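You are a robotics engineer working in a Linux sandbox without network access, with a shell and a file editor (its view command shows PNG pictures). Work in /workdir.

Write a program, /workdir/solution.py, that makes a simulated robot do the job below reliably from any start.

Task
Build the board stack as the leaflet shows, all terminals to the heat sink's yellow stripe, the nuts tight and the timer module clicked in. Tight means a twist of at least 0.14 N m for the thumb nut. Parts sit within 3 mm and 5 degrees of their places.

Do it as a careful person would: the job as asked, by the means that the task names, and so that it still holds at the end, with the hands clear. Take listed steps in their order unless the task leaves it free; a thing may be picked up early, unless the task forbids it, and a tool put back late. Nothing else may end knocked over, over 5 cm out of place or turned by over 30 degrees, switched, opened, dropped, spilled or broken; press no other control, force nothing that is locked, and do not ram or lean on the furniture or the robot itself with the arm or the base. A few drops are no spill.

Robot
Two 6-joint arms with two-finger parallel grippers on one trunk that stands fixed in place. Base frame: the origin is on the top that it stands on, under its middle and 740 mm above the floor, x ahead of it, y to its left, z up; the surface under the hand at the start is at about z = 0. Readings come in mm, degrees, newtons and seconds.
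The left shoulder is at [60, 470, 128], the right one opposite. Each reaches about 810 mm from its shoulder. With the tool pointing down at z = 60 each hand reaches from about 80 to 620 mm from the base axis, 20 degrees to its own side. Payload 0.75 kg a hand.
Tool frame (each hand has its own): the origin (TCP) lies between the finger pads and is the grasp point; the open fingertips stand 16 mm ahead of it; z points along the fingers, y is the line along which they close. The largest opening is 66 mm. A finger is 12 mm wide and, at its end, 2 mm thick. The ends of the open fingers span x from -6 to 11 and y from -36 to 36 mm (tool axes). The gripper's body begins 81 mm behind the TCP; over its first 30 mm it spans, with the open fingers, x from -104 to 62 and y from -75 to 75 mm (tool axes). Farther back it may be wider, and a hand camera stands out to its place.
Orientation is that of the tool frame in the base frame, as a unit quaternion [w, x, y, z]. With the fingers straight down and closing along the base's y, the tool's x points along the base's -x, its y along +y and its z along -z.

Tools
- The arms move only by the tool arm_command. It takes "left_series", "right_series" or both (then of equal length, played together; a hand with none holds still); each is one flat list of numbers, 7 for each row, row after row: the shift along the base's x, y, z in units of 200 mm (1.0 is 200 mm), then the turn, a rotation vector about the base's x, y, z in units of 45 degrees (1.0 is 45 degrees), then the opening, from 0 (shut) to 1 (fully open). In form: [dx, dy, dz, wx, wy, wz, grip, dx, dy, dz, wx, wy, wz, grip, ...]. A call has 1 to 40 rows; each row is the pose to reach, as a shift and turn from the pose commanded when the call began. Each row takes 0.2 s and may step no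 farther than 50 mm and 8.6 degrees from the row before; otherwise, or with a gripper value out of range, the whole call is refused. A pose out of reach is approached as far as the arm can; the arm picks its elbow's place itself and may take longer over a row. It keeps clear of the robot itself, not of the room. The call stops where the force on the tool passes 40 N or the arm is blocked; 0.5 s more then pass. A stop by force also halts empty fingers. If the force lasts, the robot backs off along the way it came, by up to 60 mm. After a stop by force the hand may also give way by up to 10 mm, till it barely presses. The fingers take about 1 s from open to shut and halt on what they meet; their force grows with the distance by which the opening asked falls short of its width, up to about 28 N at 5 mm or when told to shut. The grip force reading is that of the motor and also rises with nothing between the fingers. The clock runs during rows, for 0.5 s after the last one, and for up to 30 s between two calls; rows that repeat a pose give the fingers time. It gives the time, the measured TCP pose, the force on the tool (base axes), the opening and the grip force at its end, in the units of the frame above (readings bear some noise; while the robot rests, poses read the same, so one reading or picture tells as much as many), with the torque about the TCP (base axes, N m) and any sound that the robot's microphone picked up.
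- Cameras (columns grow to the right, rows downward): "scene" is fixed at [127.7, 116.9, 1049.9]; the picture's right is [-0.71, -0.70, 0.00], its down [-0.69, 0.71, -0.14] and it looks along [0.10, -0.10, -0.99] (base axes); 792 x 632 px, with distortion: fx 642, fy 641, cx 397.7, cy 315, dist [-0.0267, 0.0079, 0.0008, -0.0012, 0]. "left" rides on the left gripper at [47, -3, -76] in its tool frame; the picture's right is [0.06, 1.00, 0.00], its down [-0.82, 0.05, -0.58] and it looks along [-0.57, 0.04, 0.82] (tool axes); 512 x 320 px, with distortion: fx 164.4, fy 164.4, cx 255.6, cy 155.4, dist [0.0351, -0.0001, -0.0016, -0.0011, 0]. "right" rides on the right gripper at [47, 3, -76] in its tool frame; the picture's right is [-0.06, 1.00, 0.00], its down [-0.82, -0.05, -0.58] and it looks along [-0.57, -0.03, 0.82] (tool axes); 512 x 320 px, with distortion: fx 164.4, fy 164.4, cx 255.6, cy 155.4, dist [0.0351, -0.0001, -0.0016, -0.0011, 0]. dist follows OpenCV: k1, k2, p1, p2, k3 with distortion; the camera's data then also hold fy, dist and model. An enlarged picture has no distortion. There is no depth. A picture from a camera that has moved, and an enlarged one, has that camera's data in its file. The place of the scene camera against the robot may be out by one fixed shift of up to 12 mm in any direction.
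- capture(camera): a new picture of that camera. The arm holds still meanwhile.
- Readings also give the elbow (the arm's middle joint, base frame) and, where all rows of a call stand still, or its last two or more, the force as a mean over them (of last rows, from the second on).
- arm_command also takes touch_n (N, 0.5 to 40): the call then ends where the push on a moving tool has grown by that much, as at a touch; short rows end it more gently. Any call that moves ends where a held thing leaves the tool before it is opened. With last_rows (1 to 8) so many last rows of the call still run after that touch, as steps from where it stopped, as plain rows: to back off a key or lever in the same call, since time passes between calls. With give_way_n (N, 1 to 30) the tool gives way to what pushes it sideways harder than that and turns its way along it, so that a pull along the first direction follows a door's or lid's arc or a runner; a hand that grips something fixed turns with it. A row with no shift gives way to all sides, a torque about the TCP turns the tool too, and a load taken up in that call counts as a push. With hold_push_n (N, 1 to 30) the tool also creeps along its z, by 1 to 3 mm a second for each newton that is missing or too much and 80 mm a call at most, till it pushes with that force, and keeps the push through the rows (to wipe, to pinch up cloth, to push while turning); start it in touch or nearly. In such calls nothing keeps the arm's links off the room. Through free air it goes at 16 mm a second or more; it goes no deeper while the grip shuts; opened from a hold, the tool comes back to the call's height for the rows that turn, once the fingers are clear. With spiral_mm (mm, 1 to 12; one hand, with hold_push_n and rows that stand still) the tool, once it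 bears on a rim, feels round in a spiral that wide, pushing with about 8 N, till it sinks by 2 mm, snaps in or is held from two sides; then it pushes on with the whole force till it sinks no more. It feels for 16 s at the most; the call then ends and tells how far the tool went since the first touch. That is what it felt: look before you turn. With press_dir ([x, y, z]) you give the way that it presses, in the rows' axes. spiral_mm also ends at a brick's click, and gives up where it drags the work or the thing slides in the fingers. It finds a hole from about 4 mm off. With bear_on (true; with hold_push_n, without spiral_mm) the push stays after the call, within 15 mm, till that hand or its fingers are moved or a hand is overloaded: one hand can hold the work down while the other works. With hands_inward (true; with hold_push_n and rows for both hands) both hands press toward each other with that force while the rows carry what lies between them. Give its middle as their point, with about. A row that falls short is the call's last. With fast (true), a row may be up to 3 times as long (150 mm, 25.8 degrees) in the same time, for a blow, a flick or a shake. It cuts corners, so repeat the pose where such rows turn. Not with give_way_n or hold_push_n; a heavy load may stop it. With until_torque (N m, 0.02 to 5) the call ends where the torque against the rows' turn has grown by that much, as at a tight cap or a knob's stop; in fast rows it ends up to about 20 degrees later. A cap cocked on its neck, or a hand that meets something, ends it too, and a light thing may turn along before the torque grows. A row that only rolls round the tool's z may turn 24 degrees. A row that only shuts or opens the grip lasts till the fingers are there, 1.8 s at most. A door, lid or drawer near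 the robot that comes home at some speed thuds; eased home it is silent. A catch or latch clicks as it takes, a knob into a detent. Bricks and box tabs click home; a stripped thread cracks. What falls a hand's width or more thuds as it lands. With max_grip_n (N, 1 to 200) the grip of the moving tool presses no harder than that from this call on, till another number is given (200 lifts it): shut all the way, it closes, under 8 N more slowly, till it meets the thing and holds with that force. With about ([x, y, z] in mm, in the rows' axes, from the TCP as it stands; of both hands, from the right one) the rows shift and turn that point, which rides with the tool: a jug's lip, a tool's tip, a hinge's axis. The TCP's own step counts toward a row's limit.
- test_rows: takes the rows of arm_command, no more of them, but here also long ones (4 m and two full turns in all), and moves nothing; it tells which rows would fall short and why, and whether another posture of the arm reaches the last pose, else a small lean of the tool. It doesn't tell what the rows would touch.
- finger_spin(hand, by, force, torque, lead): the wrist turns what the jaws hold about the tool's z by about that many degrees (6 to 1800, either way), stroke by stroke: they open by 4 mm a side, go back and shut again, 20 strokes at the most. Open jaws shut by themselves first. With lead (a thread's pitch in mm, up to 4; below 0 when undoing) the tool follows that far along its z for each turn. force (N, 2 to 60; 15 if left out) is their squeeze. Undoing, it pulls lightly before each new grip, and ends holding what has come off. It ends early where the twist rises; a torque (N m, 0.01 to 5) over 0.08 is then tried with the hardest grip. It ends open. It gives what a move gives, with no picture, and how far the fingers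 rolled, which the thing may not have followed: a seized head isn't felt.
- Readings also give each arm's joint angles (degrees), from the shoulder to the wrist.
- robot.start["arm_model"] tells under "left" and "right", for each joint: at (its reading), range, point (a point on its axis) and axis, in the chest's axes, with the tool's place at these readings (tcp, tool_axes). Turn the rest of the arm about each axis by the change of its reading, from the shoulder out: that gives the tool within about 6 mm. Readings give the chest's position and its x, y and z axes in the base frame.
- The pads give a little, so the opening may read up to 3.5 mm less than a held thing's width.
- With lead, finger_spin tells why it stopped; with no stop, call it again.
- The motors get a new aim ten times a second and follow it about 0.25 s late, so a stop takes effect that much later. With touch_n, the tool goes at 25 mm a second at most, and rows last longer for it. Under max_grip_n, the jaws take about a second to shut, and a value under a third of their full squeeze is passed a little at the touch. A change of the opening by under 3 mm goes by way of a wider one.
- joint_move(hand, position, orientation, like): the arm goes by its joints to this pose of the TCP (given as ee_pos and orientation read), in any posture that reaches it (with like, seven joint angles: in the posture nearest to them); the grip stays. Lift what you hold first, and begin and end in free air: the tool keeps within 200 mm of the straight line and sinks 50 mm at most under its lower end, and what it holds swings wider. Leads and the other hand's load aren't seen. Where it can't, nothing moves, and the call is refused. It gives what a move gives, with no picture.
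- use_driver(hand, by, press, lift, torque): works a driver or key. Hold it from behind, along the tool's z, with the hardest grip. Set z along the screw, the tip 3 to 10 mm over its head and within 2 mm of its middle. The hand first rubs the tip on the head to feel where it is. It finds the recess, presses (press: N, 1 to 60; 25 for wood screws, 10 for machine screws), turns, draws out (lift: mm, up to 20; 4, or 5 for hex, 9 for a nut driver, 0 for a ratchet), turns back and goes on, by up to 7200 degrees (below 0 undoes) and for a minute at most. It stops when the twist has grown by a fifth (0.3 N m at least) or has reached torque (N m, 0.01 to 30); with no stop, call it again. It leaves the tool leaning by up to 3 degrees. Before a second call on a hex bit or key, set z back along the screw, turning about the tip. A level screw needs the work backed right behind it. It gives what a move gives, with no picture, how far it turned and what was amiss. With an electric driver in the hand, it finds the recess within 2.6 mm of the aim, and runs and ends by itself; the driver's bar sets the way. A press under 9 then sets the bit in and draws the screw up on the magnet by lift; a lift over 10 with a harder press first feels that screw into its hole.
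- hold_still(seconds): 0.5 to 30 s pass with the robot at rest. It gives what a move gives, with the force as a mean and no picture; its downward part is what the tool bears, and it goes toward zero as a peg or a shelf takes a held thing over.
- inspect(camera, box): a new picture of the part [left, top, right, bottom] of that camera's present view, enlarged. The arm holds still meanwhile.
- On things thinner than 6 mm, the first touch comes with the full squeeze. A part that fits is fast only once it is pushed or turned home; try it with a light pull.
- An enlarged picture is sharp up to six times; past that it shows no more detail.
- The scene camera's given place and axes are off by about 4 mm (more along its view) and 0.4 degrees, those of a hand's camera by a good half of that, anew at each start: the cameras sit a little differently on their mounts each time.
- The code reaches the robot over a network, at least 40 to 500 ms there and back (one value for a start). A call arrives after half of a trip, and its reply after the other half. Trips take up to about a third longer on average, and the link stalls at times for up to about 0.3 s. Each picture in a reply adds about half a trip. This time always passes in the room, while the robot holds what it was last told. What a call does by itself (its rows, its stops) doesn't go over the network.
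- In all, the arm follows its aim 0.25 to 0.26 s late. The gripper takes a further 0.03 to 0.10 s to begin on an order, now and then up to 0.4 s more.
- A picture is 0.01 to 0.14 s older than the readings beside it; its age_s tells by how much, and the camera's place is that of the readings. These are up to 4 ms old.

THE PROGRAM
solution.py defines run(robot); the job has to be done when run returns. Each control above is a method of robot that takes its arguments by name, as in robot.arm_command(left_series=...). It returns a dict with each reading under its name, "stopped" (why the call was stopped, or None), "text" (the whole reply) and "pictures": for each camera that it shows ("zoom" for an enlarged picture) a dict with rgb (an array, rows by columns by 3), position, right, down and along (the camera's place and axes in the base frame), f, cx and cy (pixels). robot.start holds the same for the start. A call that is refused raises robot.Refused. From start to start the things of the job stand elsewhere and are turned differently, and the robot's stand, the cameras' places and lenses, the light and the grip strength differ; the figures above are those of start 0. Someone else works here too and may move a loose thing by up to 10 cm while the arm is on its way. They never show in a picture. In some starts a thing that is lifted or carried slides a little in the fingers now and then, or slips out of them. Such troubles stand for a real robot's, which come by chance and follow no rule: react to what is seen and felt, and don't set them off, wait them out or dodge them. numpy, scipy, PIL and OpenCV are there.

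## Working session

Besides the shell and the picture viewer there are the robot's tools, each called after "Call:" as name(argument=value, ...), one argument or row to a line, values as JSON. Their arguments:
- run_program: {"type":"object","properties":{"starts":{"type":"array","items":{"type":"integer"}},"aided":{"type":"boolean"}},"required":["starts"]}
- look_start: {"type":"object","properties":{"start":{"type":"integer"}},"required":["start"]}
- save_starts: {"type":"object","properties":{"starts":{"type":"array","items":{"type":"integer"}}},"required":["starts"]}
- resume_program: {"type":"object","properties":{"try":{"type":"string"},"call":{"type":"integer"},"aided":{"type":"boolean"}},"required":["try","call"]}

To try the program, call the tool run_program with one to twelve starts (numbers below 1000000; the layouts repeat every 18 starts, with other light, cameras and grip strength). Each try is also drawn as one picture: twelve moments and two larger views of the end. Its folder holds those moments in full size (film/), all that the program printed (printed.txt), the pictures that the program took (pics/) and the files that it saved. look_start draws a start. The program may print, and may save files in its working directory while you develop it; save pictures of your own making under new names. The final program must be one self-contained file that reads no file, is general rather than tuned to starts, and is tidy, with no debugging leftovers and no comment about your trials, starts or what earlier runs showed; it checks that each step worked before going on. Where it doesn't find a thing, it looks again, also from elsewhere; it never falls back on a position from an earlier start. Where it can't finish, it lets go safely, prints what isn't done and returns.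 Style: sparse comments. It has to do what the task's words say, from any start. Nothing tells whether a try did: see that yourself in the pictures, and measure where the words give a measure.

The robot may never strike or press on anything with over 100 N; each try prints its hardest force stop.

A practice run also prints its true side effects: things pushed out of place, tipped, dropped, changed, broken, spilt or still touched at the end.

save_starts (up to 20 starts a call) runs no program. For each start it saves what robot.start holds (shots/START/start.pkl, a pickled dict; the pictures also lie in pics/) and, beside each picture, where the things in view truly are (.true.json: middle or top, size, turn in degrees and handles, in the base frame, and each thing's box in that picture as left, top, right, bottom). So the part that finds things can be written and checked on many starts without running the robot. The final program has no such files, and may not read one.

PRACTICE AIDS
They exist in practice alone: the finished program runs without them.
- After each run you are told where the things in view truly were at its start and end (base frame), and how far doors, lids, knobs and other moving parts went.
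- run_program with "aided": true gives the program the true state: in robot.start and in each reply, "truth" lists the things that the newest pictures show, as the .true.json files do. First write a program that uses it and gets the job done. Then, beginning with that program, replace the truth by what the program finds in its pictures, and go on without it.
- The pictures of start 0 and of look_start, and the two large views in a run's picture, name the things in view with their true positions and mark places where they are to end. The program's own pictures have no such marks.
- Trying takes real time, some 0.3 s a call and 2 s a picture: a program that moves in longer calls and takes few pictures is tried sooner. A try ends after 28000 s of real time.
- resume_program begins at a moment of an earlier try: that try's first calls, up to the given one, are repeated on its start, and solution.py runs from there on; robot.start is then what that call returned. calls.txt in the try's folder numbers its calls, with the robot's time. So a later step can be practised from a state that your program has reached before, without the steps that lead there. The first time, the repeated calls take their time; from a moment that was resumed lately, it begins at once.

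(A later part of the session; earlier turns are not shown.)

```bash
cd /workdir; cat src/10_math.py src/45_arm.py src/40_kin.py
```

```text
"""Builds the board stack: three boards, eight spacers, four thumb nuts and the timer module.

Lengths are in mm. A pose is a 4x4 matrix. Parts are located by fitting their edges in the
hand cameras' pictures; the same fits calibrate the arms as the job goes on.
"""
import contextlib
import functools
import itertools

import cv2
import numpy as np
from scipy.spatial import ConvexHull
from scipy.spatial.transform import Rotation

HANDS = ("left", "right")
SIDE = {"left": 1, "right": -1}
EX, EY, EZ = np.eye(3)
norm = np.linalg.norm


class Trouble(Exception):
    """A step did not work; it may at another try."""


class Mistake(Trouble):
    """A part is not where it was thought to be."""


class Slip(Trouble):
    """A part has left the fingers."""


class Lost(Exception):
    """The job cannot go on."""


# ---------------------------------------------------------------- geometry

def unit(v):
    v = np.asarray(v, float)
    return v / (norm(v, axis=-1, keepdims=True) + 1e-12)


def rot(v):
    return cv2.Rodrigues(np.asarray(v, float))[0]


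def rotvec(R):
    return Rotation.from_matrix(R).as_rotvec()


def turn(axis, degrees):
    return rot(np.asarray(axis) * np.radians(degrees))


def swing(a, b):
    """The least rotation that takes direction a to direction b."""
    c = np.cross(a, b)
    return rot(unit(c) * np.arctan2(norm(c), np.dot(a, b)))


def angle(a, b):
    return np.degrees(np.arccos(np.clip(unit(a) @ unit(b), -1, 1)))


def heading(v):
    return np.degrees(np.arctan2(v[1], v[0]))


def pose(p=(0, 0, 0), R=np.eye(3)):
    T = np.eye(4)
    T[:3, :3], T[:3, 3] = R, p
    return T


def inv(T):
    return pose(-T[:3, :3].T @ T[:3, 3], T[:3, :3].T)


def apply(T, X):
    return np.asarray(X, float) @ T[:3, :3].T + T[:3, 3]


def shifted(T, d):
    return pose(T[:3, 3] + d, T[:3, :3])


def nudged(T, x):
    return pose(T[:3, 3] + x[:3], rot(x[3:]) @ T[:3, :3])


def offset(A, B):
    """The shift and turn x for which nudged(B, x) is A."""
    return np.r_[A[:3, 3] - B[:3, 3], rotvec(A[:3, :3] @ B[:3, :3].T)]


def around(p, reach):
    """The corners of a box that reaches so far from p."""
    return np.asarray(p) + np.array(list(itertools.product((-1, 1), repeat=3))) * reach


DOWN = np.diag([-1.0, 1.0, -1.0])


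class Calibration:
    """Where the tool truly is at given joint readings: an offset at each joint, one at the
    arm's stand and one at the tool, learnt from sightings of the heat sink."""

    SPREAD = np.r_[np.radians([1, 0.5, 0.5, 3, 3, 2]), 14, 14, 3, np.radians([0.5] * 3), 1, 1, 2, np.radians([0.5] * 3)]
    NOISE = np.r_[[0.3] * 3, np.radians([0.1] * 3)]

    def __init__(self, chain):
        self.chain, self.x, self.sightings = chain, np.zeros(18), []
        self.stand, self.tip = self.ends(self.x)

    def ends(self, x):
        return nudged(pose(self.chain.shoulder), x[6:12]) @ pose(-self.chain.shoulder), nudged(pose(), x[12:])

    def tool(self, q, x=None):
        stand, tip = (self.stand, self.tip) if x is None else self.ends(x)
        return stand @ self.chain.tool(q + (self.x if x is None else x)[:6]) @ tip

    def angles(self, T):
        return self.chain.angles(inv(self.stand) @ T @ inv(self.tip)) - self.x[:6]

    def learn(self, q, fit, sink):
        believed = self.tool(q)
        lever = np.eye(6)
        lever[:3, 3:] = np.cross(np.eye(3), believed[:3, 3] - fit.T[:3, 3]).T
        weight = np.linalg.inv(lever @ np.linalg.solve(fit.info, lever.T) + np.diag(self.NOISE ** 2))
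        slope = np.array([offset(self.tool(q, self.x + d), believed) for d in np.diag(self.SPREAD) / 100]).T * 100
        self.sightings.append((q, sink @ inv(fit.T) @ believed, slope, weight))
        for step in range(3):
            A, b = np.eye(18), -self.x / self.SPREAD
            for at, T, J, W in self.sightings:
                miss = offset(T, self.tool(at))
                W = W / (1 + miss @ W @ miss / 40 * (step > 0))
                A, b = A + J.T @ W @ J, b + J.T @ W @ miss
            self.x = self.x + np.linalg.solve(A, b) * self.SPREAD
            self.stand, self.tip = self.ends(self.x)


class Arm:
    """One arm with its camera. Poses are true ones; the joints' sag and friction are allowed for."""

    FRICTION = np.radians([0.22, 1.2, 0.6, 0.25, 0.35, 0.3])
    SHAKE = np.outer(np.linspace(2.0, 0.6, 8) * (-1) ** np.arange(1, 9), FRICTION * [1, 1, -1, 1, 1, 1])

    def __init__(self, robot, hand):
        self.robot, self.hand = robot, hand
        self.chain = Chain(robot.start, hand)
        self.model = Calibration(self.chain)
        self.opening, self.held, self.table, self.sounds = FULL_OPENING, None, None, []
        self.note(robot.start)
        self.sent = self.command(self.q)
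        self.stated_mount = self.mount = inv(self.chain.tool(self.q)) @ camera_pose(robot.start["pictures"][hand])
        self.lens = straightened(robot.start["pictures"][hand])
        self.slack, self.unsure = 0.75 * self.FRICTION, 0.6

    @property
    def T(self):
        return self.model.tool(self.q)

    def note(self, reply):
        w, x, y, z = reply[self.hand + "_orientation"]
        self.q = self.chain.angles(pose(reply[self.hand + "_ee_pos"], Rotation.from_quat([x, y, z, w]).as_matrix()))
        self.gap, self.torque, self.reply = reply[self.hand + "_finger_gap"], reply[self.hand + "_ft_torque"][2], reply
        self.sounds.append(reply.get("heard"))

    def strain(self, T):
        """How awkward the pose is for the arm; infinite out of reach."""
        q = self.model.angles(T)
        _, _, elbow, twist, wrist, roll = np.degrees(q)
        if self.chain.room(q) < 6 or abs(roll) > 163 or elbow < 22 or wrist < 15 or abs(twist) > 100:
            return np.inf
        return (max(58 - elbow, 0) / 12) ** 2 + (max(40 - wrist, wrist - 102, 0) / 12) ** 2 + (twist / 70) ** 2

    def within_reach(self, T):
        """T, drawn towards the shoulder where the arm would be stretched, or away where it would be cramped."""
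        inward = unit((self.chain.shoulder - T[:3, 3]) * (1, 1, 0))
        for _ in range(60):
            _, _, elbow, _, wrist, _ = np.degrees(self.model.angles(T))
            if elbow < 32 or wrist > 120:
                T = shifted(T, 4 * (inward if elbow < 32 else -inward - EZ / 2))
        return T

    def command(self, q):
        """The pose to ask for, so that the arm sags to these angles."""
        upper, fore = np.sin([q[1], q[1] + q[2]]) * (1.27 if self.held and self.held.kind.is_board else 1)
        return self.chain.tool(q - np.radians([0, 0.37 * upper + 0.85 * fore, 0.55 * fore, 0, 0, 0]))

    def play(self, qs, opening=None, **options):
        """Sends the joint angles as rows; tells why the call stopped, if it did."""
        openings = np.broadcast_to(self.opening if opening is None else opening, len(qs))
        rows, last = [], np.zeros(6)
        for q, gap in zip(qs, openings):
            x = offset(self.command(q), self.sent)
            if norm(x[3:] - last[3:]) > np.pi:
                x[3:] -= 2 * np.pi * unit(x[3:])
            parts = max(norm(x[:3] - last[:3]) / 49, norm(x[3:] - last[3:]) / 0.148) / (3 if options.get("fast") else 1)
            rows += [np.r_[row, gap] for row in np.linspace(last, x, int(parts) + 2)[1:]]
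            last = x
        if len(rows) > 40:
            raise Trouble("the arm is too far from where it should be")
        return self.send(rows, **options)

    def send(self, rows, **options):
        series = np.array(rows) / [*[200] * 3, *[np.pi / 4] * 3, FULL_OPENING]
        self.note(self.robot.arm_command(**{self.hand + "_series": series.ravel().tolist()}, **options))
        self.opening = rows[-1][6]
        self.sent = nudged(self.sent, rows[-1][:6])
        stopped = self.reply["stopped"] or next((key for key in self.reply if "out of reach" in key), None)
        if stopped or "hold_push_n" in options:
            self.sent, self.unsure = self.command(self.q), 1.5
        if self.held and (self.gap < min(self.held.kind.widths) - 6 or "left the tool" in str(stopped)):
            part, self.held = self.held, None
            raise Slip(f"the {part.kind.name} slipped out of the fingers")
        return stopped

    def anchor(self, expected):
        """Corrects the pose believed to be commanded, as the joints rest off the expected angles."""
        trust = 1 if np.abs(self.q - expected).max() > np.radians(2.5) else self.unsure / (1 + self.unsure)
        self.sent = self.chain.tool(self.chain.angles(self.sent) + trust * (self.q - expected))
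        self.unsure = trust + 0.015

    def leading(self, qs):
        """The angles moved ahead, each joint's way, by the play that friction gives it."""
        steps = np.diff([self.q, *qs], axis=0)
        lead, out = np.zeros(6), []
        for q, step in zip(qs, steps):
            lead = np.clip(lead + step / np.radians(0.06), -1, 1)
            out.append(q + lead * self.slack)
        return out

    def line(self, goal, step):
        x = offset(goal, self.T)
        n = int(max(norm(x[:3]), 200 * norm(x[3:])) / step) + 1
        return [self.model.angles(nudged(self.T, x * k)) for k in np.linspace(0, 1, min(n, 30) + 1)[1:]]

    def glide(self, goal, step=15, opening=None, **options):
        """Goes straight to goal, by step mm a row."""
        qs = self.leading(self.line(goal, step))
        return self.play([*qs, qs[-1]], opening, **options)

    def descend(self, goal):
        """Glides down through free air from a settled pose, and learns the joints' play from where it ends."""
        q = self.model.angles(goal)
        way = np.sign(q - self.q) * (np.abs(q - self.q) > np.radians(0.4))
        self.glide(goal, 8)
        self.slack = np.clip(self.slack - 0.2 * way * (self.q - q), 0.3 * self.FRICTION, 1.3 * self.FRICTION)

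    def settle(self, goal, miss=lambda: 0, tries=4):
        """Shakes the friction out of the joints till the tool rests at goal, with miss() under 1."""
        q = self.model.angles(goal)
        for _ in range(tries):
            if self.play([*self.line(goal, 30)[:-1], *(q + self.SHAKE), q]):
                raise Trouble("the arm was stopped on its way")
            self.anchor(q)
            if miss() < 1:
                break
            self.unsure += 0.1

    def miss(self, goal, within, axes=None):
        """How far the tool is from goal, as a share of what is allowed along each of its axes."""
        return norm(offset(self.T, goal)[:3] @ (goal[:3, :3] if axes is None else axes) / within)

    def reach(self, goal, within):
        """Settles at goal unless the tool is near enough; tells the miss."""
        if self.miss(goal, within) > 1:
            self.settle(goal, lambda: self.miss(goal, within))
        return self.miss(goal, within)

    def line_up(self, goal, within):
        """Settles at goal before a descent, which will not mend a miss across the arm's plane."""
        self.settle(goal, lambda: self.miss(goal, (4, within, 10), rot(EZ * self.q[0])))

    def grip(self, opening):
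        self.send([np.r_[np.zeros(6), opening]])

    def bear_down(self, push, rows, **options):
        self.send([np.r_[np.zeros(6), self.opening]] * rows, hold_push_n=push, **options)

    def seek(self, push, width):
        """Bears down and feels round for the way in, then pushes on till the part sinks no more."""
        self.bear_down(push, 5, spiral_mm=width, press_dir=[0, 0, -1])

    def spin(self, by):
        """Turns the held part about the line from the wrist through it."""
        hand = self.chain.length[2] * self.sent[:3, 2]
        axis = unit(hand + self.sent[:3, :3] @ apply(self.model.tip, self.held.p))
        self.send([np.r_[turn(axis, a) @ hand - hand, axis * np.radians(a), self.opening]
                   for a in np.linspace(0, by, int(abs(by) / 20) + 2)[1:]], fast=True)

    def wait(self, seconds):
        self.note(self.robot.hold_still(seconds=seconds))

    def bend(self):
        """Gets a straight elbow bent the right way, which rows cannot be relied on to do."""
        goal = self.command(self.model.angles(self.within_reach(shifted(self.T, 10 * EZ))))
        like = np.add(self.reply[self.hand + "_joint angles"], (0, -18, 0, 35, 0, -17, 0))
        self.note(self.robot.joint_move(hand=self.hand, position=goal[:3, 3].tolist(), like=like.tolist(),
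                                        orientation=np.roll(Rotation.from_matrix(goal[:3, :3]).as_quat(), 1).tolist()))
        self.sent, self.unsure = goal, 0.6

    def blockers(self):
        hidden = [(fingers_shape(self.gap), self.T, 0.3)]
        return hidden + ([(self.held.kind.shape, self.T @ self.held.T, 2)] if self.held else [])

    def look(self, points, blockers=()):
        """An enlarged view that takes in the points."""
        uv = View.pixels(self.lens, self.T @ self.mount, points)
        size = np.array(self.lens["rgb"].shape[1::-1])
        low, high = np.clip(uv.min(0), 0, size), np.clip(uv.max(0), 0, size)
        span = size * np.clip(((high - low) / size).max(), 1 / 6, 1)
        corner = np.clip((low + high - span) / 2, 0, size - span)
        reply = self.robot.inspect(camera=self.hand, box=[int(v) for v in (*corner, *(corner + span))])
        picture = reply["pictures"]["zoom"]
        self.sounds.append(reply.get("heard"))
        self.q = self.chain.angles(camera_pose(picture) @ inv(self.stated_mount))
        return View(picture, self.T @ self.mount, [*self.blockers(), *blockers])

    def find_fingers(self):
        """Corrects the camera's place on the hand by where it sees the fingertips."""
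        shape = fingertips_shape(self.gap)
        view = self.look(apply(self.T, around(FINGERTIP, (12, self.gap / 2 + 16, 8))))
        view.blockers = []
        starts = [view.slide(shape, shifted(self.T, d * view.T[:3, 2]), 7) for d in (0, -4, 4, -8, 8, -12, 12)]
        fits = [Fit([view], shape, self.T, (8, 8, 8, 0.02, 0.02, 1), 2, T, view.T[:3, :3]) for T in starts]
        fit = max(fits, key=lambda f: f.share)
        if fit.share > 0.65:
            self.mount = inv(fit.T) @ view.T
        return fit.share > 0.8


class Wrench:
    """The fingers round a thumb nut, turning about its stud in strokes that keep off the board's fittings."""

    REACH, LOOSE, LIGHT, FIRM = 45, 26.0, 17.5, 13.0

    def __init__(self, arm, seat, flip):
        self.arm, self.axis = arm, seat @ pose(4 * EZ, turn(EZ, flip) @ DOWN)
        # The tool leans so that the wrist lies on the stud's axis: shoulder and elbow then stand still.
        pads, wrist = np.array([3.2, 0, 13]), apply(inv(arm.model.tip), -arm.chain.length[2] * EZ)
        self.hold = pose(R=swing(unit(pads - wrist), EZ)) @ pose(-pads)

    def at(self, degrees):
        return self.axis @ pose(R=turn(EZ, degrees)) @ self.hold

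    def sweep(self, plan, **options):
        """Goes by rows of angle and opening; tells why the call stopped, if it did."""
        angles, openings = zip(*plan)
        stopped = self.arm.play([self.arm.model.angles(self.at(a)) for a in angles], openings, fast=True, **options)
        if self.arm.gap < min(openings[-1], self.LIGHT) + 0.7:
            raise Trouble("the fingers lost the thumb nut")
        return stopped

    def engage(self):
        self.arm.settle(shifted(self.at(self.REACH), 20 * EZ))
        self.arm.descend(self.at(self.REACH))
        self.arm.settle(self.at(self.REACH))

    def recentre(self):
        """Sets the fingers anew if they have wandered; tells the angle at which they stand."""
        now = np.clip(heading((inv(self.axis) @ self.arm.T)[:3, 0]), -self.REACH, self.REACH)
        if self.arm.miss(self.at(now), (2.4, 2.4, 3)) > 1:
            self.arm.grip(self.LOOSE + 4)
            self.arm.reach(self.at(now), (1.3, 1.3, 2.2))
        return now

    def run_down(self, turns):
        """Spins the nut with a light grip, by a little less than so many turns."""
        back = np.linspace(self.REACH, -self.REACH, 5)
        for _ in range(int((turns - 0.3) / 0.85)):
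            self.recentre()
            if self.sweep(4 * ([(a, self.LOOSE) for a in back] + [(a, self.LIGHT) for a in -back])):
                break

    def take_hold(self, degrees, opening):
        self.sweep([(a, self.LOOSE) for a in np.linspace(self.recentre(), degrees, 5)[[0, 0, 1, 2, 3, 4]]] + [(degrees, opening)])

    def twist(self):
        """Turns the nut with the firmest grip; gives the twist that it took, less the wrist's friction."""
        self.take_hold(-36, 0)
        readings = []
        for a in range(-32, 1, 4):
            self.sweep([(a, 0)])
            readings.append(self.arm.torque)
        self.sweep([(a, 0) for a in (8, 16, 24, 32)])
        return np.mean(sorted(readings)[-2:]) - 0.03

    def make_tight(self):
        twists = 0
        for _ in range(24):
            self.take_hold(-self.REACH, self.FIRM)
            stroke = [(a, self.FIRM) for a in np.linspace(-self.REACH, self.REACH, 7)[1:]]
            if self.sweep(stroke, until_torque=0.09) or self.arm.torque > 0.12:
                if self.twist() > TIGHT:
                    return True
                twists += 1
                if twists == 6:
                    break
        return False

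# ---------------------------------------------------------------- arms

class Chain:
    """An arm's kinematics. Its angles: azimuth, shoulder, elbow, forearm roll, wrist, tool roll."""

    def __init__(self, start, hand):
        model, moving = start["arm_model"][hand], [0, 1, 3, 4, 5, 6]
        chest = pose(start["chest position"], np.array(start["chest axes"]).T)
        point = apply(chest, model["point"])[moving]
        axis = np.array(model["axis"])[moving] @ chest[:3, :3].T
        tool = chest @ pose(model["tcp"], Rotation.from_matrix(np.array(model["tool_axes"]).T).as_matrix())
        self.shoulder = point[1]
        self.length = norm([point[2] - point[1], point[4] - point[2], tool[:3, 3] - point[4]], axis=1)
        q = self.angles(tool)
        side = np.cross(EZ, point[4] - point[1])
        sign = np.sign((axis * [EZ, side, side, point[4] - point[2], side, tool[:3, 2]]).sum(1))
        room = np.radians(np.array(model["range"]) - np.array(model["at"])[:, None])[moving]
        self.limits = np.sort(q[:, None] + sign[:, None] * room)

    def angles(self, T):
        a, b, c = self.length
        w = T[:3, 3] - c * T[:3, 2] - self.shoulder
        elbow = np.arccos(np.clip((w @ w - a * a - b * b) / (2 * a * b), -1, 1))
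        azimuth = np.arctan2(w[1], w[0])
        lift = np.arctan2(norm(w[:2]), w[2]) - np.arctan2(b * np.sin(elbow), a + b * np.cos(elbow))
        W = (rot(EZ * azimuth) @ rot(EY * (lift + elbow))).T @ T[:3, :3]
        return np.array([azimuth, lift, elbow, np.arctan2(W[1, 2], W[0, 2]),
                         np.arccos(np.clip(W[2, 2], -1, 1)), np.arctan2(W[2, 1], -W[2, 0])])

    def room(self, q):
        """The degrees left to the nearest end of a joint's range."""
        return np.degrees(np.minimum(q - self.limits[:, 0], self.limits[:, 1] - q).min())

    def tool(self, q):
        base = rot(EZ * q[0])
        elbow = self.shoulder + (base @ rot(EY * q[1]))[:, 2] * self.length[0]
        R = base @ rot(EY * (q[1] + q[2]))
        wrist = elbow + R[:, 2] * self.length[1]
        R = R @ rot(EZ * q[3]) @ rot(EY * q[4]) @ rot(EZ * q[5])
        return pose(wrist + R[:, 2] * self.length[2], R)
```

```bash
cd /workdir; cat src/50_world.py src/25_parts.py
```

```text
# ---------------------------------------------------------------- the workplace

class World:
    """What is known of the table: the fixed things, the stack so far and the loose parts."""

    def __init__(self, sink, shoulders):
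        self.sink, self.stack, self.leaflet = sink, Shape(), None
        self.stands, self.base = stands_shape(shoulders), pose()
        self.parts, self.mistakes = [], []
        self.bare = np.zeros(len(TABLE), bool)

    def fixed(self):
        """Shapes with their poses and the distance to keep from them."""
        return [(SINK, self.sink, 2), (self.stack, self.sink, 2), (LEAFLET, self.leaflet, 14),
                (self.stands, self.base, 12), (WALL, self.sink, 25)]

    def possible(self, view, X):
        """Whether something seen at these points can be a loose part."""
        hidden = [shape.hides(apply(inv(T), X), apply(inv(T), view.T[:3, 3]), 0) for shape, T, _ in self.fixed()]
        return self.open_table(X) & ~np.any(hidden, 0)

    def open_table(self, X):
        on_bench = (np.abs(apply(inv(self.sink), X)[:, :2]) + 25 < BENCH_HALF).all(1)
        back, aside, _ = apply(inv(self.leaflet), X).T
        return on_bench & ((back < -12) | (np.abs(aside) > 212 + back / 5))

    def take_in(self, colours):
        """Brings the loose parts up to date with a view; gives those that it shows."""
        view, shown = colours.view, []
        bare = colours.share(colours.bare, TABLE)
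        self.bare = np.where(np.isnan(bare), self.bare, bare == 1)
        for new in colours.parts(lambda X: self.possible(view, X)):
            same = [p for p in self.parts if p.kind is new.kind and p not in shown]
            apart = [norm(view.at_height(view.project(new.p), p.p[2]) - p.p) for p in same]
            if same and min(apart) < (45 if new.kind.is_board else 18):
                old = same[np.argmin(apart)]
                if not old.fitted or min(apart) > (16 if new.kind.is_board else 6):
                    old.T, old.fitted = new.T, False
                new = old
            elif not any(p.kind.widths > new.kind.widths and p.hides(new.p, view) for p in self.parts):
                self.parts.append(new)
            else:
                continue
            shown.append(new)
        self.parts = [p for p in self.parts if p.fitted or p in shown or not any(other.covers(p) for other in shown)]
        return shown

    def doubt(self, part):
        wrong = sum(kind is part.kind and norm((p - part.p)[:2]) < 15 for kind, p in self.mistakes)
        return 6 * part.tries + (0 if part.fitted else 1 + 20 * wrong)

    def gaps(self, balls, but=None):
        """How far the balls are from each thing nearby, with the distance wanted."""
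        near = [p for p in self.parts if p is not but
                and (norm(balls[:, :3] - p.p, axis=1) - balls[:, 3]).min() < p.kind.radius + 20]
        things = self.fixed() + [(p.kind.shape, p.T, 5) for p in near]
        gaps = [((shape.depth(apply(inv(T), balls[:, :3])) - balls[:, 3]).min(), wanted) for shape, T, wanted in things]
        bulky = balls[:, 3] > 12
        return np.array(gaps + [((balls[bulky, 2] - balls[bulky, 3]).min(), 22)])

    def crowding(self, T, gap, but=None):
        """A cost for the gripper being near other things."""
        balls = gripper_balls(round(gap))
        have, wanted = self.gaps(np.c_[apply(T, balls[:, :3]), balls[:, 3]], but).T
        return (6 * np.clip(1 - have / wanted, 0, 1) ** 2 + 6 * np.maximum(-have, 0)).sum()

    def route(self, arm, goal, opening):
        """Joint angles along an arc to goal that keeps clear of everything known."""
        balls = gripper_balls(round(max(arm.gap, opening)))
        if arm.held:
            balls = np.vstack([balls, np.c_[apply(arm.held.T, arm.held.kind.hull), np.zeros(len(arm.held.kind.hull))]])

        def room(T):
            X = apply(T, balls[:, :3])
            return np.array([self.gaps(np.c_[X, balls[:, 3]])[:, 0].min(), X[:, 2].min()])

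        start, q = arm.T, arm.model.angles(goal)
        distance = norm(goal[:3, 3] - start[:3, 3])
        length = max(distance, 230 * np.abs(q - arm.q).max())
        s = np.linspace(0, 1, int(length / 22) + 4)
        swung = np.array([arm.model.tool(arm.q + k * (q - arm.q)) for k in s])
        growth = distance * np.array([0.3, 1.0])
        needed = np.minimum((22, 64), np.minimum(room(start) + np.outer(s, growth), room(goal) + np.outer(1 - s, growth)) - 2)
        line = start[:3, 3] + np.outer(s, goal[:3, 3] - start[:3, 3])
        inward = unit((arm.chain.shoulder - line) * (1, 1, 0))
        best = -np.inf, None
        least_rise = min(norm((goal - start)[:2, 3]) / 4, 35) * (line[:, 2].min() < 180)
        bulges = itertools.product(least_rise + np.array([0, 30, 70, 120]), (0, 40, 100, 180, -50), (0, 50, 110))
        for rise, pull, ahead in sorted(bulges, key=norm):
            X = line if pull >= 0 else swung[:, :3, 3]
            X = X + (rise * EZ + max(pull, 0) * inward + ahead * EX) * np.sqrt(4 * s * (1 - s))[:, None]
            path = [pose(p, T[:3, :3]) for p, T in zip(X, swung)]
            qs = np.array([arm.model.angles(T) for T in path])
            if np.abs(np.diff(qs, axis=0)).max() > 0.8 or qs[1:, 2].min() < 0.3:
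                continue
            if min(map(arm.chain.room, qs)) < min(3, arm.chain.room(arm.q), arm.chain.room(q)) - 0.5:
                continue
            spare = np.min([room(T) for T in path] - needed)
            if spare > best[0]:
                best = spare, qs
            if spare >= 0:
                break
        if best[0] < -14:
            raise Trouble("there is no free way for the arm")
        return best[1]

    def free_spots(self, reach):
        """Places on the table with nothing within reach mm."""
        columns = len(np.unique(TABLE[:, 0]))
        bare = cv2.medianBlur(self.bare.reshape(-1, columns).astype(np.uint8), 3)
        clear = cv2.distanceTransform(np.pad(bare, 1), cv2.DIST_L2, 3)[1:-1, 1:-1] * CELL > reach
        X = TABLE.reshape(-1, columns, 3)[::4, ::4][clear[::4, ::4]]
        for shape, T in [f[:2] for f in self.fixed()] + [(p.kind.shape, p.T) for p in self.parts]:
            X = X[shape.depth(apply(inv(T), X)) > reach]
        return X[X[:, 0] > 20]


def grasp(kind, T, spin, lean):
    """The tool's pose on a part at T: spun about the part's axis, leaning about the line of closing."""
    R = T[:3, :3] @ turn(EZ, spin) @ turn(EY, lean) @ DOWN
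    pads = FINGERTIP - (0.8, 0, 5)
    point = kind.grip * (1, 1, np.cos(np.radians(lean))) if kind is SPACER else kind.grip
    point = point + kind.is_board * 0.06 * abs(lean) * EZ
    tool = pose(apply(T, point) - R @ pads, R)
    floor = apply(T, kind.hull)[:, 2].min() + 2
    return shifted(tool, EZ * max(floor - apply(tool, around(FINGERTIP, (5, 0, 0)))[:, 2].min(), 0))


def at_rest(kind, T):
    """The pose nearest to T in which a part rests on the table."""
    R = T[:3, :3]
    if kind.is_round and abs(R[2, 2]) < 0.7:
        R = swing(R[:, 2], unit(R[:, 2] * (1, 1, 0))) @ R
    else:
        up = R[:, 2 if kind.is_board else np.abs(R[2]).argmax()]
        R = swing(up * np.sign(up[2]), EZ) @ R
    return pose((*T[:2, 3], -(kind.hull @ R[2]).min()), R)


def equivalent_poses(kind, T):
    """The poses that a part at T cannot be told from; a round part lying down gets a level y axis."""
    if kind.is_round and abs(T[2, 2]) < 0.8:
        y = unit(np.cross(EZ, T[:3, 2]))
        T = pose(T[:3, 3], np.c_[np.cross(y, T[:3, 2]), y, T[:3, 2]])
    return [T, T @ pose(R=turn(EY, 180))] if kind is SPACER else [T]


class Move:
    """A way to carry a part: the arm and its tool's pose at either end."""

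    def __init__(self, cost=np.inf, arm=None, pick=None, put=None, width=0):
        self.cost, self.arm, self.pick, self.put, self.width = cost, arm, pick, put, width
        self.stopover = False


class Planner:
    def __init__(self, world, arms):
        self.world, self.arms = world, arms

    def awkwardness(self, arm, tool, rise, gap, but=None):
        """A cost for working with the tool at this pose, and so far above it."""
        high = shifted(tool, rise * EZ)
        cost = max(arm.strain(tool), arm.strain(high))
        if cost < np.inf:
            cost += self.world.crowding(tool, gap, but) + self.world.crowding(high, gap, but) / 2
        return cost

    def holds(self, arm, part, T, lean, rise):
        """For each spin with which the arm can hold the part at T and lift it by rise: cost, spin, tool pose."""
        kind, found = part.kind, []
        gap = min(kind.widths[1] + kind.room, FULL_OPENING)
        for spin in kind.spins:
            tool = grasp(kind, T, spin, lean)
            if tool[2, 2] < -0.4 and abs(tool[2, 1]) < (0.2 if kind.is_round else 0.5):
                found.append((self.awkwardness(arm, tool, rise, gap, part), spin, tool))
        return [hold for hold in found if hold[0] < np.inf]

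    def direct(self, part, T, goal, clutter=lambda tool, gap: 0):
        """The best way to bring the part from T to goal in one grasp."""
        kind, best = part.kind, Move()
        on_stack = goal[2, 3] > SINK_TOP
        rise = max(STUD_TOP + kind.foot - goal[2, 3], 6) + 8 if on_stack else 20
        tilts = [angle(P[:3, 2], EZ) for P in (T, goal)]
        middle = 45 * round(sum(min(t, 180 - t) if kind is SPACER else t for t in tilts) / 90)
        leans = [middle + d for d in ((0, 10, -10, 20, -20) if middle else (0, 10, 20, 30))]
        if kind is NUT and on_stack:
            leans = [0]
        for lean, sign, arm in itertools.product(leans, (1, -1), self.arms):
            base = ((lean - middle) / 16) ** 2
            if kind is SPACER:  # seen end on, its tilt in the fingers cannot be measured
                base += (max(22 - angle(turn(EY, sign * lean) @ DOWN @ (arm.mount[:3, 3] - FINGERTIP), EZ), 0) / 6) ** 2
            if base + 1 >= best.cost or (lean, sign) == (0, -1):
                continue
            picks = [hold for P in equivalent_poses(kind, T) for hold in self.holds(arm, part, P, sign * lean, 30)]
            puts = self.holds(arm, part, goal, sign * lean, rise) if picks else []
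            rolls = [arm.chain.limits[5, 0] if kind is NUT and on_stack else arm.model.angles(tool)[5] for _, _, tool in puts]
            for first, spin, pick in picks:
                width, roll = kind.width(turn(EZ, spin)[:, 1]), arm.model.angles(pick)[5]
                first += base + clutter(pick, width + kind.room) + 0.4 * abs(roll - arm.q[5])
                for (second, end_spin, put), end_roll in zip(puts, rolls):
                    cost = first + second + 0.3 * abs(end_roll - roll)
                    if cost < best.cost and (kind.is_round or spin == end_spin):
                        best = Move(cost, arm, pick, put, width)
        return best

    def handy_spots(self, kind, giver, taker):
        """A few free spots where one arm can lay a part down and the other, or the same, can take it."""
        spots = self.world.free_spots(kind.radius + 24)
        there, back = (norm((spots - arm.chain.shoulder)[:, :2], axis=1) for arm in (giver, taker))
        cost = (np.maximum(there - 480, 0) / 70) ** 2 + (np.maximum(np.abs(back - 410) - 50, 0) / 40) ** 2
        for shape, T, _ in self.world.fixed():
            cost += (np.maximum(110 - shape.depth(apply(inv(T), spots + 20 * EZ)), 0) / 50) ** 2
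        for _ in range(3):
            if np.isfinite(cost).any():
                spot = spots[cost.argmin()]
                cost[norm(spots - spot, axis=1) < 70] = np.inf
                yield spot

    def stopovers(self, part, goal):
        """Poses on the table that bring the part nearer to its goal, or more upright."""
        kind = part.kind
        if part.T[2, 2] < -0.7 and kind is not SPACER:
            R, yaws = turn(EY, 90), range(0, 360, 30)
        else:
            R, yaws = np.eye(3), [0] if kind.is_round else range(0, 360, 45)
        giver, taker = (min(self.arms, key=lambda arm: norm(arm.chain.shoulder - p)) for p in (part.p, goal[:3, 3]))
        return [at_rest(kind, pose(spot, turn(EZ, yaw) @ R)) for spot in self.handy_spots(kind, giver, taker) for yaw in yaws]

    def refuge(self, arm):
        """The handiest pose in which to lay the held part down again."""
        part = arm.held
        rests = [at_rest(part.kind, pose(spot, turn(EZ, yaw) @ (arm.T @ part.T)[:3, :3]))
                 for spot in self.handy_spots(part.kind, arm, arm) for yaw in range(0, 360, 30)]
        return min([part.home, *rests], key=lambda T: self.awkwardness(arm, T @ inv(part.T), 30, arm.gap + 14)
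                   + 0.4 * abs(arm.model.angles(T @ inv(part.T))[5] - arm.q[5]) + 3 * (T is part.home))

    def best(self, part, goal, clutter):
        best = self.direct(part, part.T, goal, clutter)
        for stop in self.stopovers(part, goal) if best.cost > 16 else ():
            move = self.direct(part, part.T, stop, clutter)
            if move.cost + 10 < best.cost:
                onward = goal if stop[2, 2] > 0.7 else pose((*stop[:2, 3], part.kind.foot))
                move.cost += 10 + self.direct(part, stop, onward).cost
                move.stopover = True
                best = min(best, move, key=lambda m: m.cost)
        if not best.arm:
            raise Trouble(f"the {part.kind.name} is out of reach")
        return best


# The heat sink's frame lies on the table, x along it, the yellow stripe towards -y. A board's
# frame lies in its upper face, the terminals towards -y. Small parts have theirs in the middle.
STUDS = [(-63, 22), (-63, -22), (63, 22), (63, -22)]
SINK_TOP, STANDOFF_TOP, STUD_TOP = 23.5, 32.0, 94.0
PCB, SPACER_LENGTH, PITCH, TIGHT = 2.2, 24.0, 1.0, 0.14
FITTINGS_X, SOCKET_Y, SOCKET_TOP = (-32, 0, 32), 12.0, 7.0
FINGERTIP, FULL_OPENING = np.array([3.5, 0.0, 16.0]), 66.0
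TIMER_SEAT = pose((0, SOCKET_Y, SOCKET_TOP + 8))
LEAFLET_LEAN = 31.5
BENCH_HALF = (600, 385)


def sink_shape():
    s = Shape()
    s.box(0, 0, 0, 3, 200, 110)
    s.rect(0, 0, 0.3, 200, 110, 24, 14, -1)
    s.rect(0, 0, 3, 200, 110, 24, 14, -1, far_only=True)
    s.box(0, 0, 3, SINK_TOP, 155.7, 73.5)
    s.rect(0, 0, SINK_TOP, 155.7, 73.5, 24, 12, 1)
    s.rect(0, -33.3, SINK_TOP, 99.7, 6.5, 16, 3)
    for x, y in STUDS:
        s.box(np.sign(x) * 74, np.sign(y) * 33, 3, 12, 28, 28)
        s.cylinder(x, y, SINK_TOP, STANDOFF_TOP, 5.5)
        s.cylinder(x, y, STANDOFF_TOP, STUD_TOP - 1, 2.8, 20)
    return s


def board_shape(fittings):
    s = Shape()
    s.box(0, 0, -PCB, 0, 140, 58)
    s.rect(0, 0, 0, 140, 58, 22, 10, far_only=True)
    s.rect(0, 0, -PCB, 140, 58, 22, 10)
    s.rect(-21, -8.5, 0, 50.3, 5.7, 10, 2, 1)
    s.rect(25, -7.7, 1, 22, 7.5, 5, 2, -1)
    for x, y in STUDS:
        s.ring(x, y, 0, 6.05, 14, 1)
        s.ring(x, y, 0, 3.45, 10)
    for x in (-23.5, 23.5):
        s.box(x, -20.3, 0, 11.7, 41.2, 12.6)
        s.rect(x, -20.3, 11.7, 41.2, 12.6, 8, 3)
    for x, fitting in zip(FITTINGS_X, fittings):
        if fitting == "coil":
            s.cylinder(x, 12, 0, 15, 13)
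        elif fitting == "relay":
            s.box(x, 12, 0, 15.7, 21.9, 21.9)
            s.rect(x, 12, 15.7, 21.9, 21.9, 5, 5, 1)
        else:
            s.box(x, SOCKET_Y, 0, SOCKET_TOP, 25, 19)
            s.rect(x, SOCKET_Y, SOCKET_TOP, 25, 19, 6, 5)
            s.rect(x, 4, SOCKET_TOP, 10.2, 2.9, 5, 2, 1)
    return s


def spacer_shape():
    s = Shape()
    s.cylinder(0, 0, -11.3, 11.3, 6.17, 12)
    for end in (-1, 1):
        s.ring(0, 0, 12 * end, 6.18, 28)
        s.ring(0, 0, 11.3 * end, 3.48, 14, facing=end * EZ)
    return s


def nut_shape():
    s = Shape(slack=0.9)
    s.cylinder(0, 0, -1.7, 7, 9.65, 6)
    s.cylinder(0, 0, -7, -1.7, 6, 3)
    for z, r, n, tone in ((7, 9.65, 47, 0), (-1.7, 9.65, 47, 0), (-7, 6, 28, 0), (7, 3.3, 22, 0), (-7, 3.3, 22, 0)):
        s.ring(0, 0, z, r, n, tone)
    return s


def timer_shape():
    s = Shape(slack=0.7)
    s.box(0, 0, -7.7, 13.7, 25.8, 20.8, 7)
    s.rect(0, 0, 13.7, 25.8, 20.8, 12, 10)
    s.rect(0, 0, -7.7, 25.8, 20.8, 12, 10)
    s.rect(0, -8.95, 14.2, 10.2, 3.7, 8, 4)
    for x in (-5.1, 5.1):
        s.line((x, -10.8, -4), (x, -10.8, 14), (x, 0, 0), 6)
    s.box(0, 0, -14, -8, 17, 10)
    return s


def stud_tip_shape():
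    s = Shape()
    s.cylinder(0, 0, -6.5, -1, 2.95, 8)
    s.ring(0, 0, -1, 2.95, 12)
    s.ring(0, 0, 0, 2.05, 30)
    return s


def fingertips_shape(gap):
    s = Shape()
    for side in (-1, 1):
        tip = FINGERTIP + side * (gap / 2 - 0.13) * EY
        near, far, inward = tip + 4.86 * EX, tip - 4.86 * EX, -side * EY
        s.line(far, near, inward, 12, -1)
        s.line(near + side * 2.23 * EY, near + (3.9, side * 11.26, -20), EZ, 14, -1)
        s.line(far, far + (-7.16, side * 1.98, -20), inward, 14, -1)
    return s


def finger_section(back):
    """A finger's middle and half width in x, and its inner and outer face, so far back from its tip."""
    return FINGERTIP[0] - 0.08 * back, min(4.9 + 0.28 * back, 24), 0.1 * back, min(2.1 + 0.45 * back, 27)


def fingers_shape(gap):
    s = Shape()
    sections = [(16 - back, *finger_section(back)) for back in (0, 55, 80)]
    for side in (-1, 1):
        corners = [(x + dx, side * (gap / 2 + y), z) for z, x, half, *faces in sections for dx in (-half, half) for y in faces]
        s.wedges.append(np.unique(ConvexHull(corners).equations.round(4), axis=0))
    s.box(0, 0, -110, -70, 60, 150)
    return s


@functools.cache
def gripper_balls(gap):
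    """Rows of x, y, z and radius that cover the gripper."""
    balls = [(53, 0, -79, 15), (35, 0, -84, 9), (-50, 0, -135, 16)]
    for back in (1.2, 3.5, 6.5, 10, 15, 21, 28, 36, 45, 55, 66):
        x, half, inner, outer = finger_section(back)
        r = (outer - inner) / 2
        for side, across in itertools.product((-1, 1), (-1, 0, 1)):
            balls.append((x + across * (half - 0.7 * r), side * (gap / 2 + inner + r), 16 - back, r))
    balls += [(x, y, -97, 18) for x in (-10, 12) for y in range(-63, 64, 18)]
    balls += [(x, y, z, 21) for x, z in ((-80, -135), (-97, -124)) for y in (-10, 10)]
    balls += [(0, 0, z, 38) for z in (-135, -170, -205)]
    return np.array(balls, float)


def leaflet_shape():
    """The sheet, in a frame at the middle of its foot with z up the page."""
    s = Shape()
    s.box(5, 0, 0, 300, 10, 424)
    return s


def stands_shape(shoulders):
    """The trunk, which leans back, and the arms' stands with the room that the robot keeps round them."""
    s = Shape()
    s.cylinder(0, 0, 0, 56, 54)
    s.cylinder(0, 0, 56, 100, 39)
    for z in range(100, 500, 40):
        s.cylinder(20 - 0.35 * z, 0, z, z + 40, 25 + z / 40)
    for x, y, _ in shoulders:
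        s.cylinder(x, y, 0, 22, 100)
        s.cylinder(x, y, 22, 200, 66)
        s.cylinder(x, y, 80, 150, 95)
        s.box(x - 140, y, 0, 70, 130, 130)
    return s


def wall_shape():
    """The wall behind the bench, to whose middle the heat sink's nest is screwed."""
    s = Shape()
    s.box(0, BENCH_HALF[1] + 200, 0, 1000, 2000, 400)
    return s


class Kind:
    """A sort of part: its box from low to high, the point where the pads take it, its widths
    along x and y at that point, and the room that the open fingers leave round it."""

    def __init__(self, name, shape, low, high, grip, widths, room, fittings=()):
        self.name, self.shape, self.widths, self.room, self.fittings = name, shape, widths, room, fittings
        self.grip, self.foot, self.top = np.array(grip, float), -low[2], high[2]
        self.is_board, self.is_round = bool(fittings), widths[0] == widths[1]
        self.spins = range(0, 360, 15 if self.is_round else 180 if self.is_board else 90)
        grid = np.array(list(itertools.product(*(np.linspace(a, b, 2 + int((b - a) / 12))
                                                 for a, b in zip(low, high)))))
        if self.is_round:
            grid = np.array([turn(EZ, a) @ (high[0], 0, z) for a in range(0, 360, 30) for z in (low[2], high[2])])
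        self.hull, self.radius = grid, norm(grid, axis=1).max()

    def width(self, direction):
        return self.widths[int(abs(direction[1]) > abs(direction[0]))]


def board_kind(name, fittings, far_face, height):
    return Kind(name, board_shape(fittings), (-70, -29, -PCB), (70, 29, 16),
                (0, (far_face - 26.6) / 2, height), (140, far_face + 26.6), 18, fittings)


SINK, STUD_TIP, LEAFLET, WALL = sink_shape(), stud_tip_shape(), leaflet_shape(), wall_shape()
TAN = board_kind("tan board", ("coil", "coil", "coil"), 25, 9.0)
GREEN = board_kind("green board", ("coil", "relay", "coil"), 23, 9.0)
BLUE = board_kind("blue board", ("relay", "socket", "relay"), 21.5, 7.0)
SPACER = Kind("spacer", spacer_shape(), (-6, -6, -12), (6, 6, 12), (0, 0, 4), (12, 12), 16)
NUT = Kind("thumb nut", nut_shape(), (-10, -10, -7), (10, 10, 7), (0, 0, 4), (20, 20), 14)
TIMER = Kind("timer module", timer_shape(), (-13, -10.5, -14), (13, 10.5, 14), (0, 0, 5), (26, 21), 20)


class Part:
    def __init__(self, kind, T):
        self.kind, self.T, self.home = kind, T, T
        self.fitted, self.tries, self.bad_holds = False, 0, []

    @property
    def p(self):
        return self.T[:3, 3]

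    def covers(self, other):
        """Whether the other part would lie inside this one."""
        return self.kind.shape.depth(apply(inv(self.T), [other.p]))[0] < 5

    def hides(self, p, view):
        """Whether the part is on the view's line of sight through p."""
        eye, beyond = apply(inv(self.T), [view.T[:3, 3], view.at_height(view.project(p), -5)])
        return self.kind.shape.hides(beyond[None], eye, 3)[0]
```

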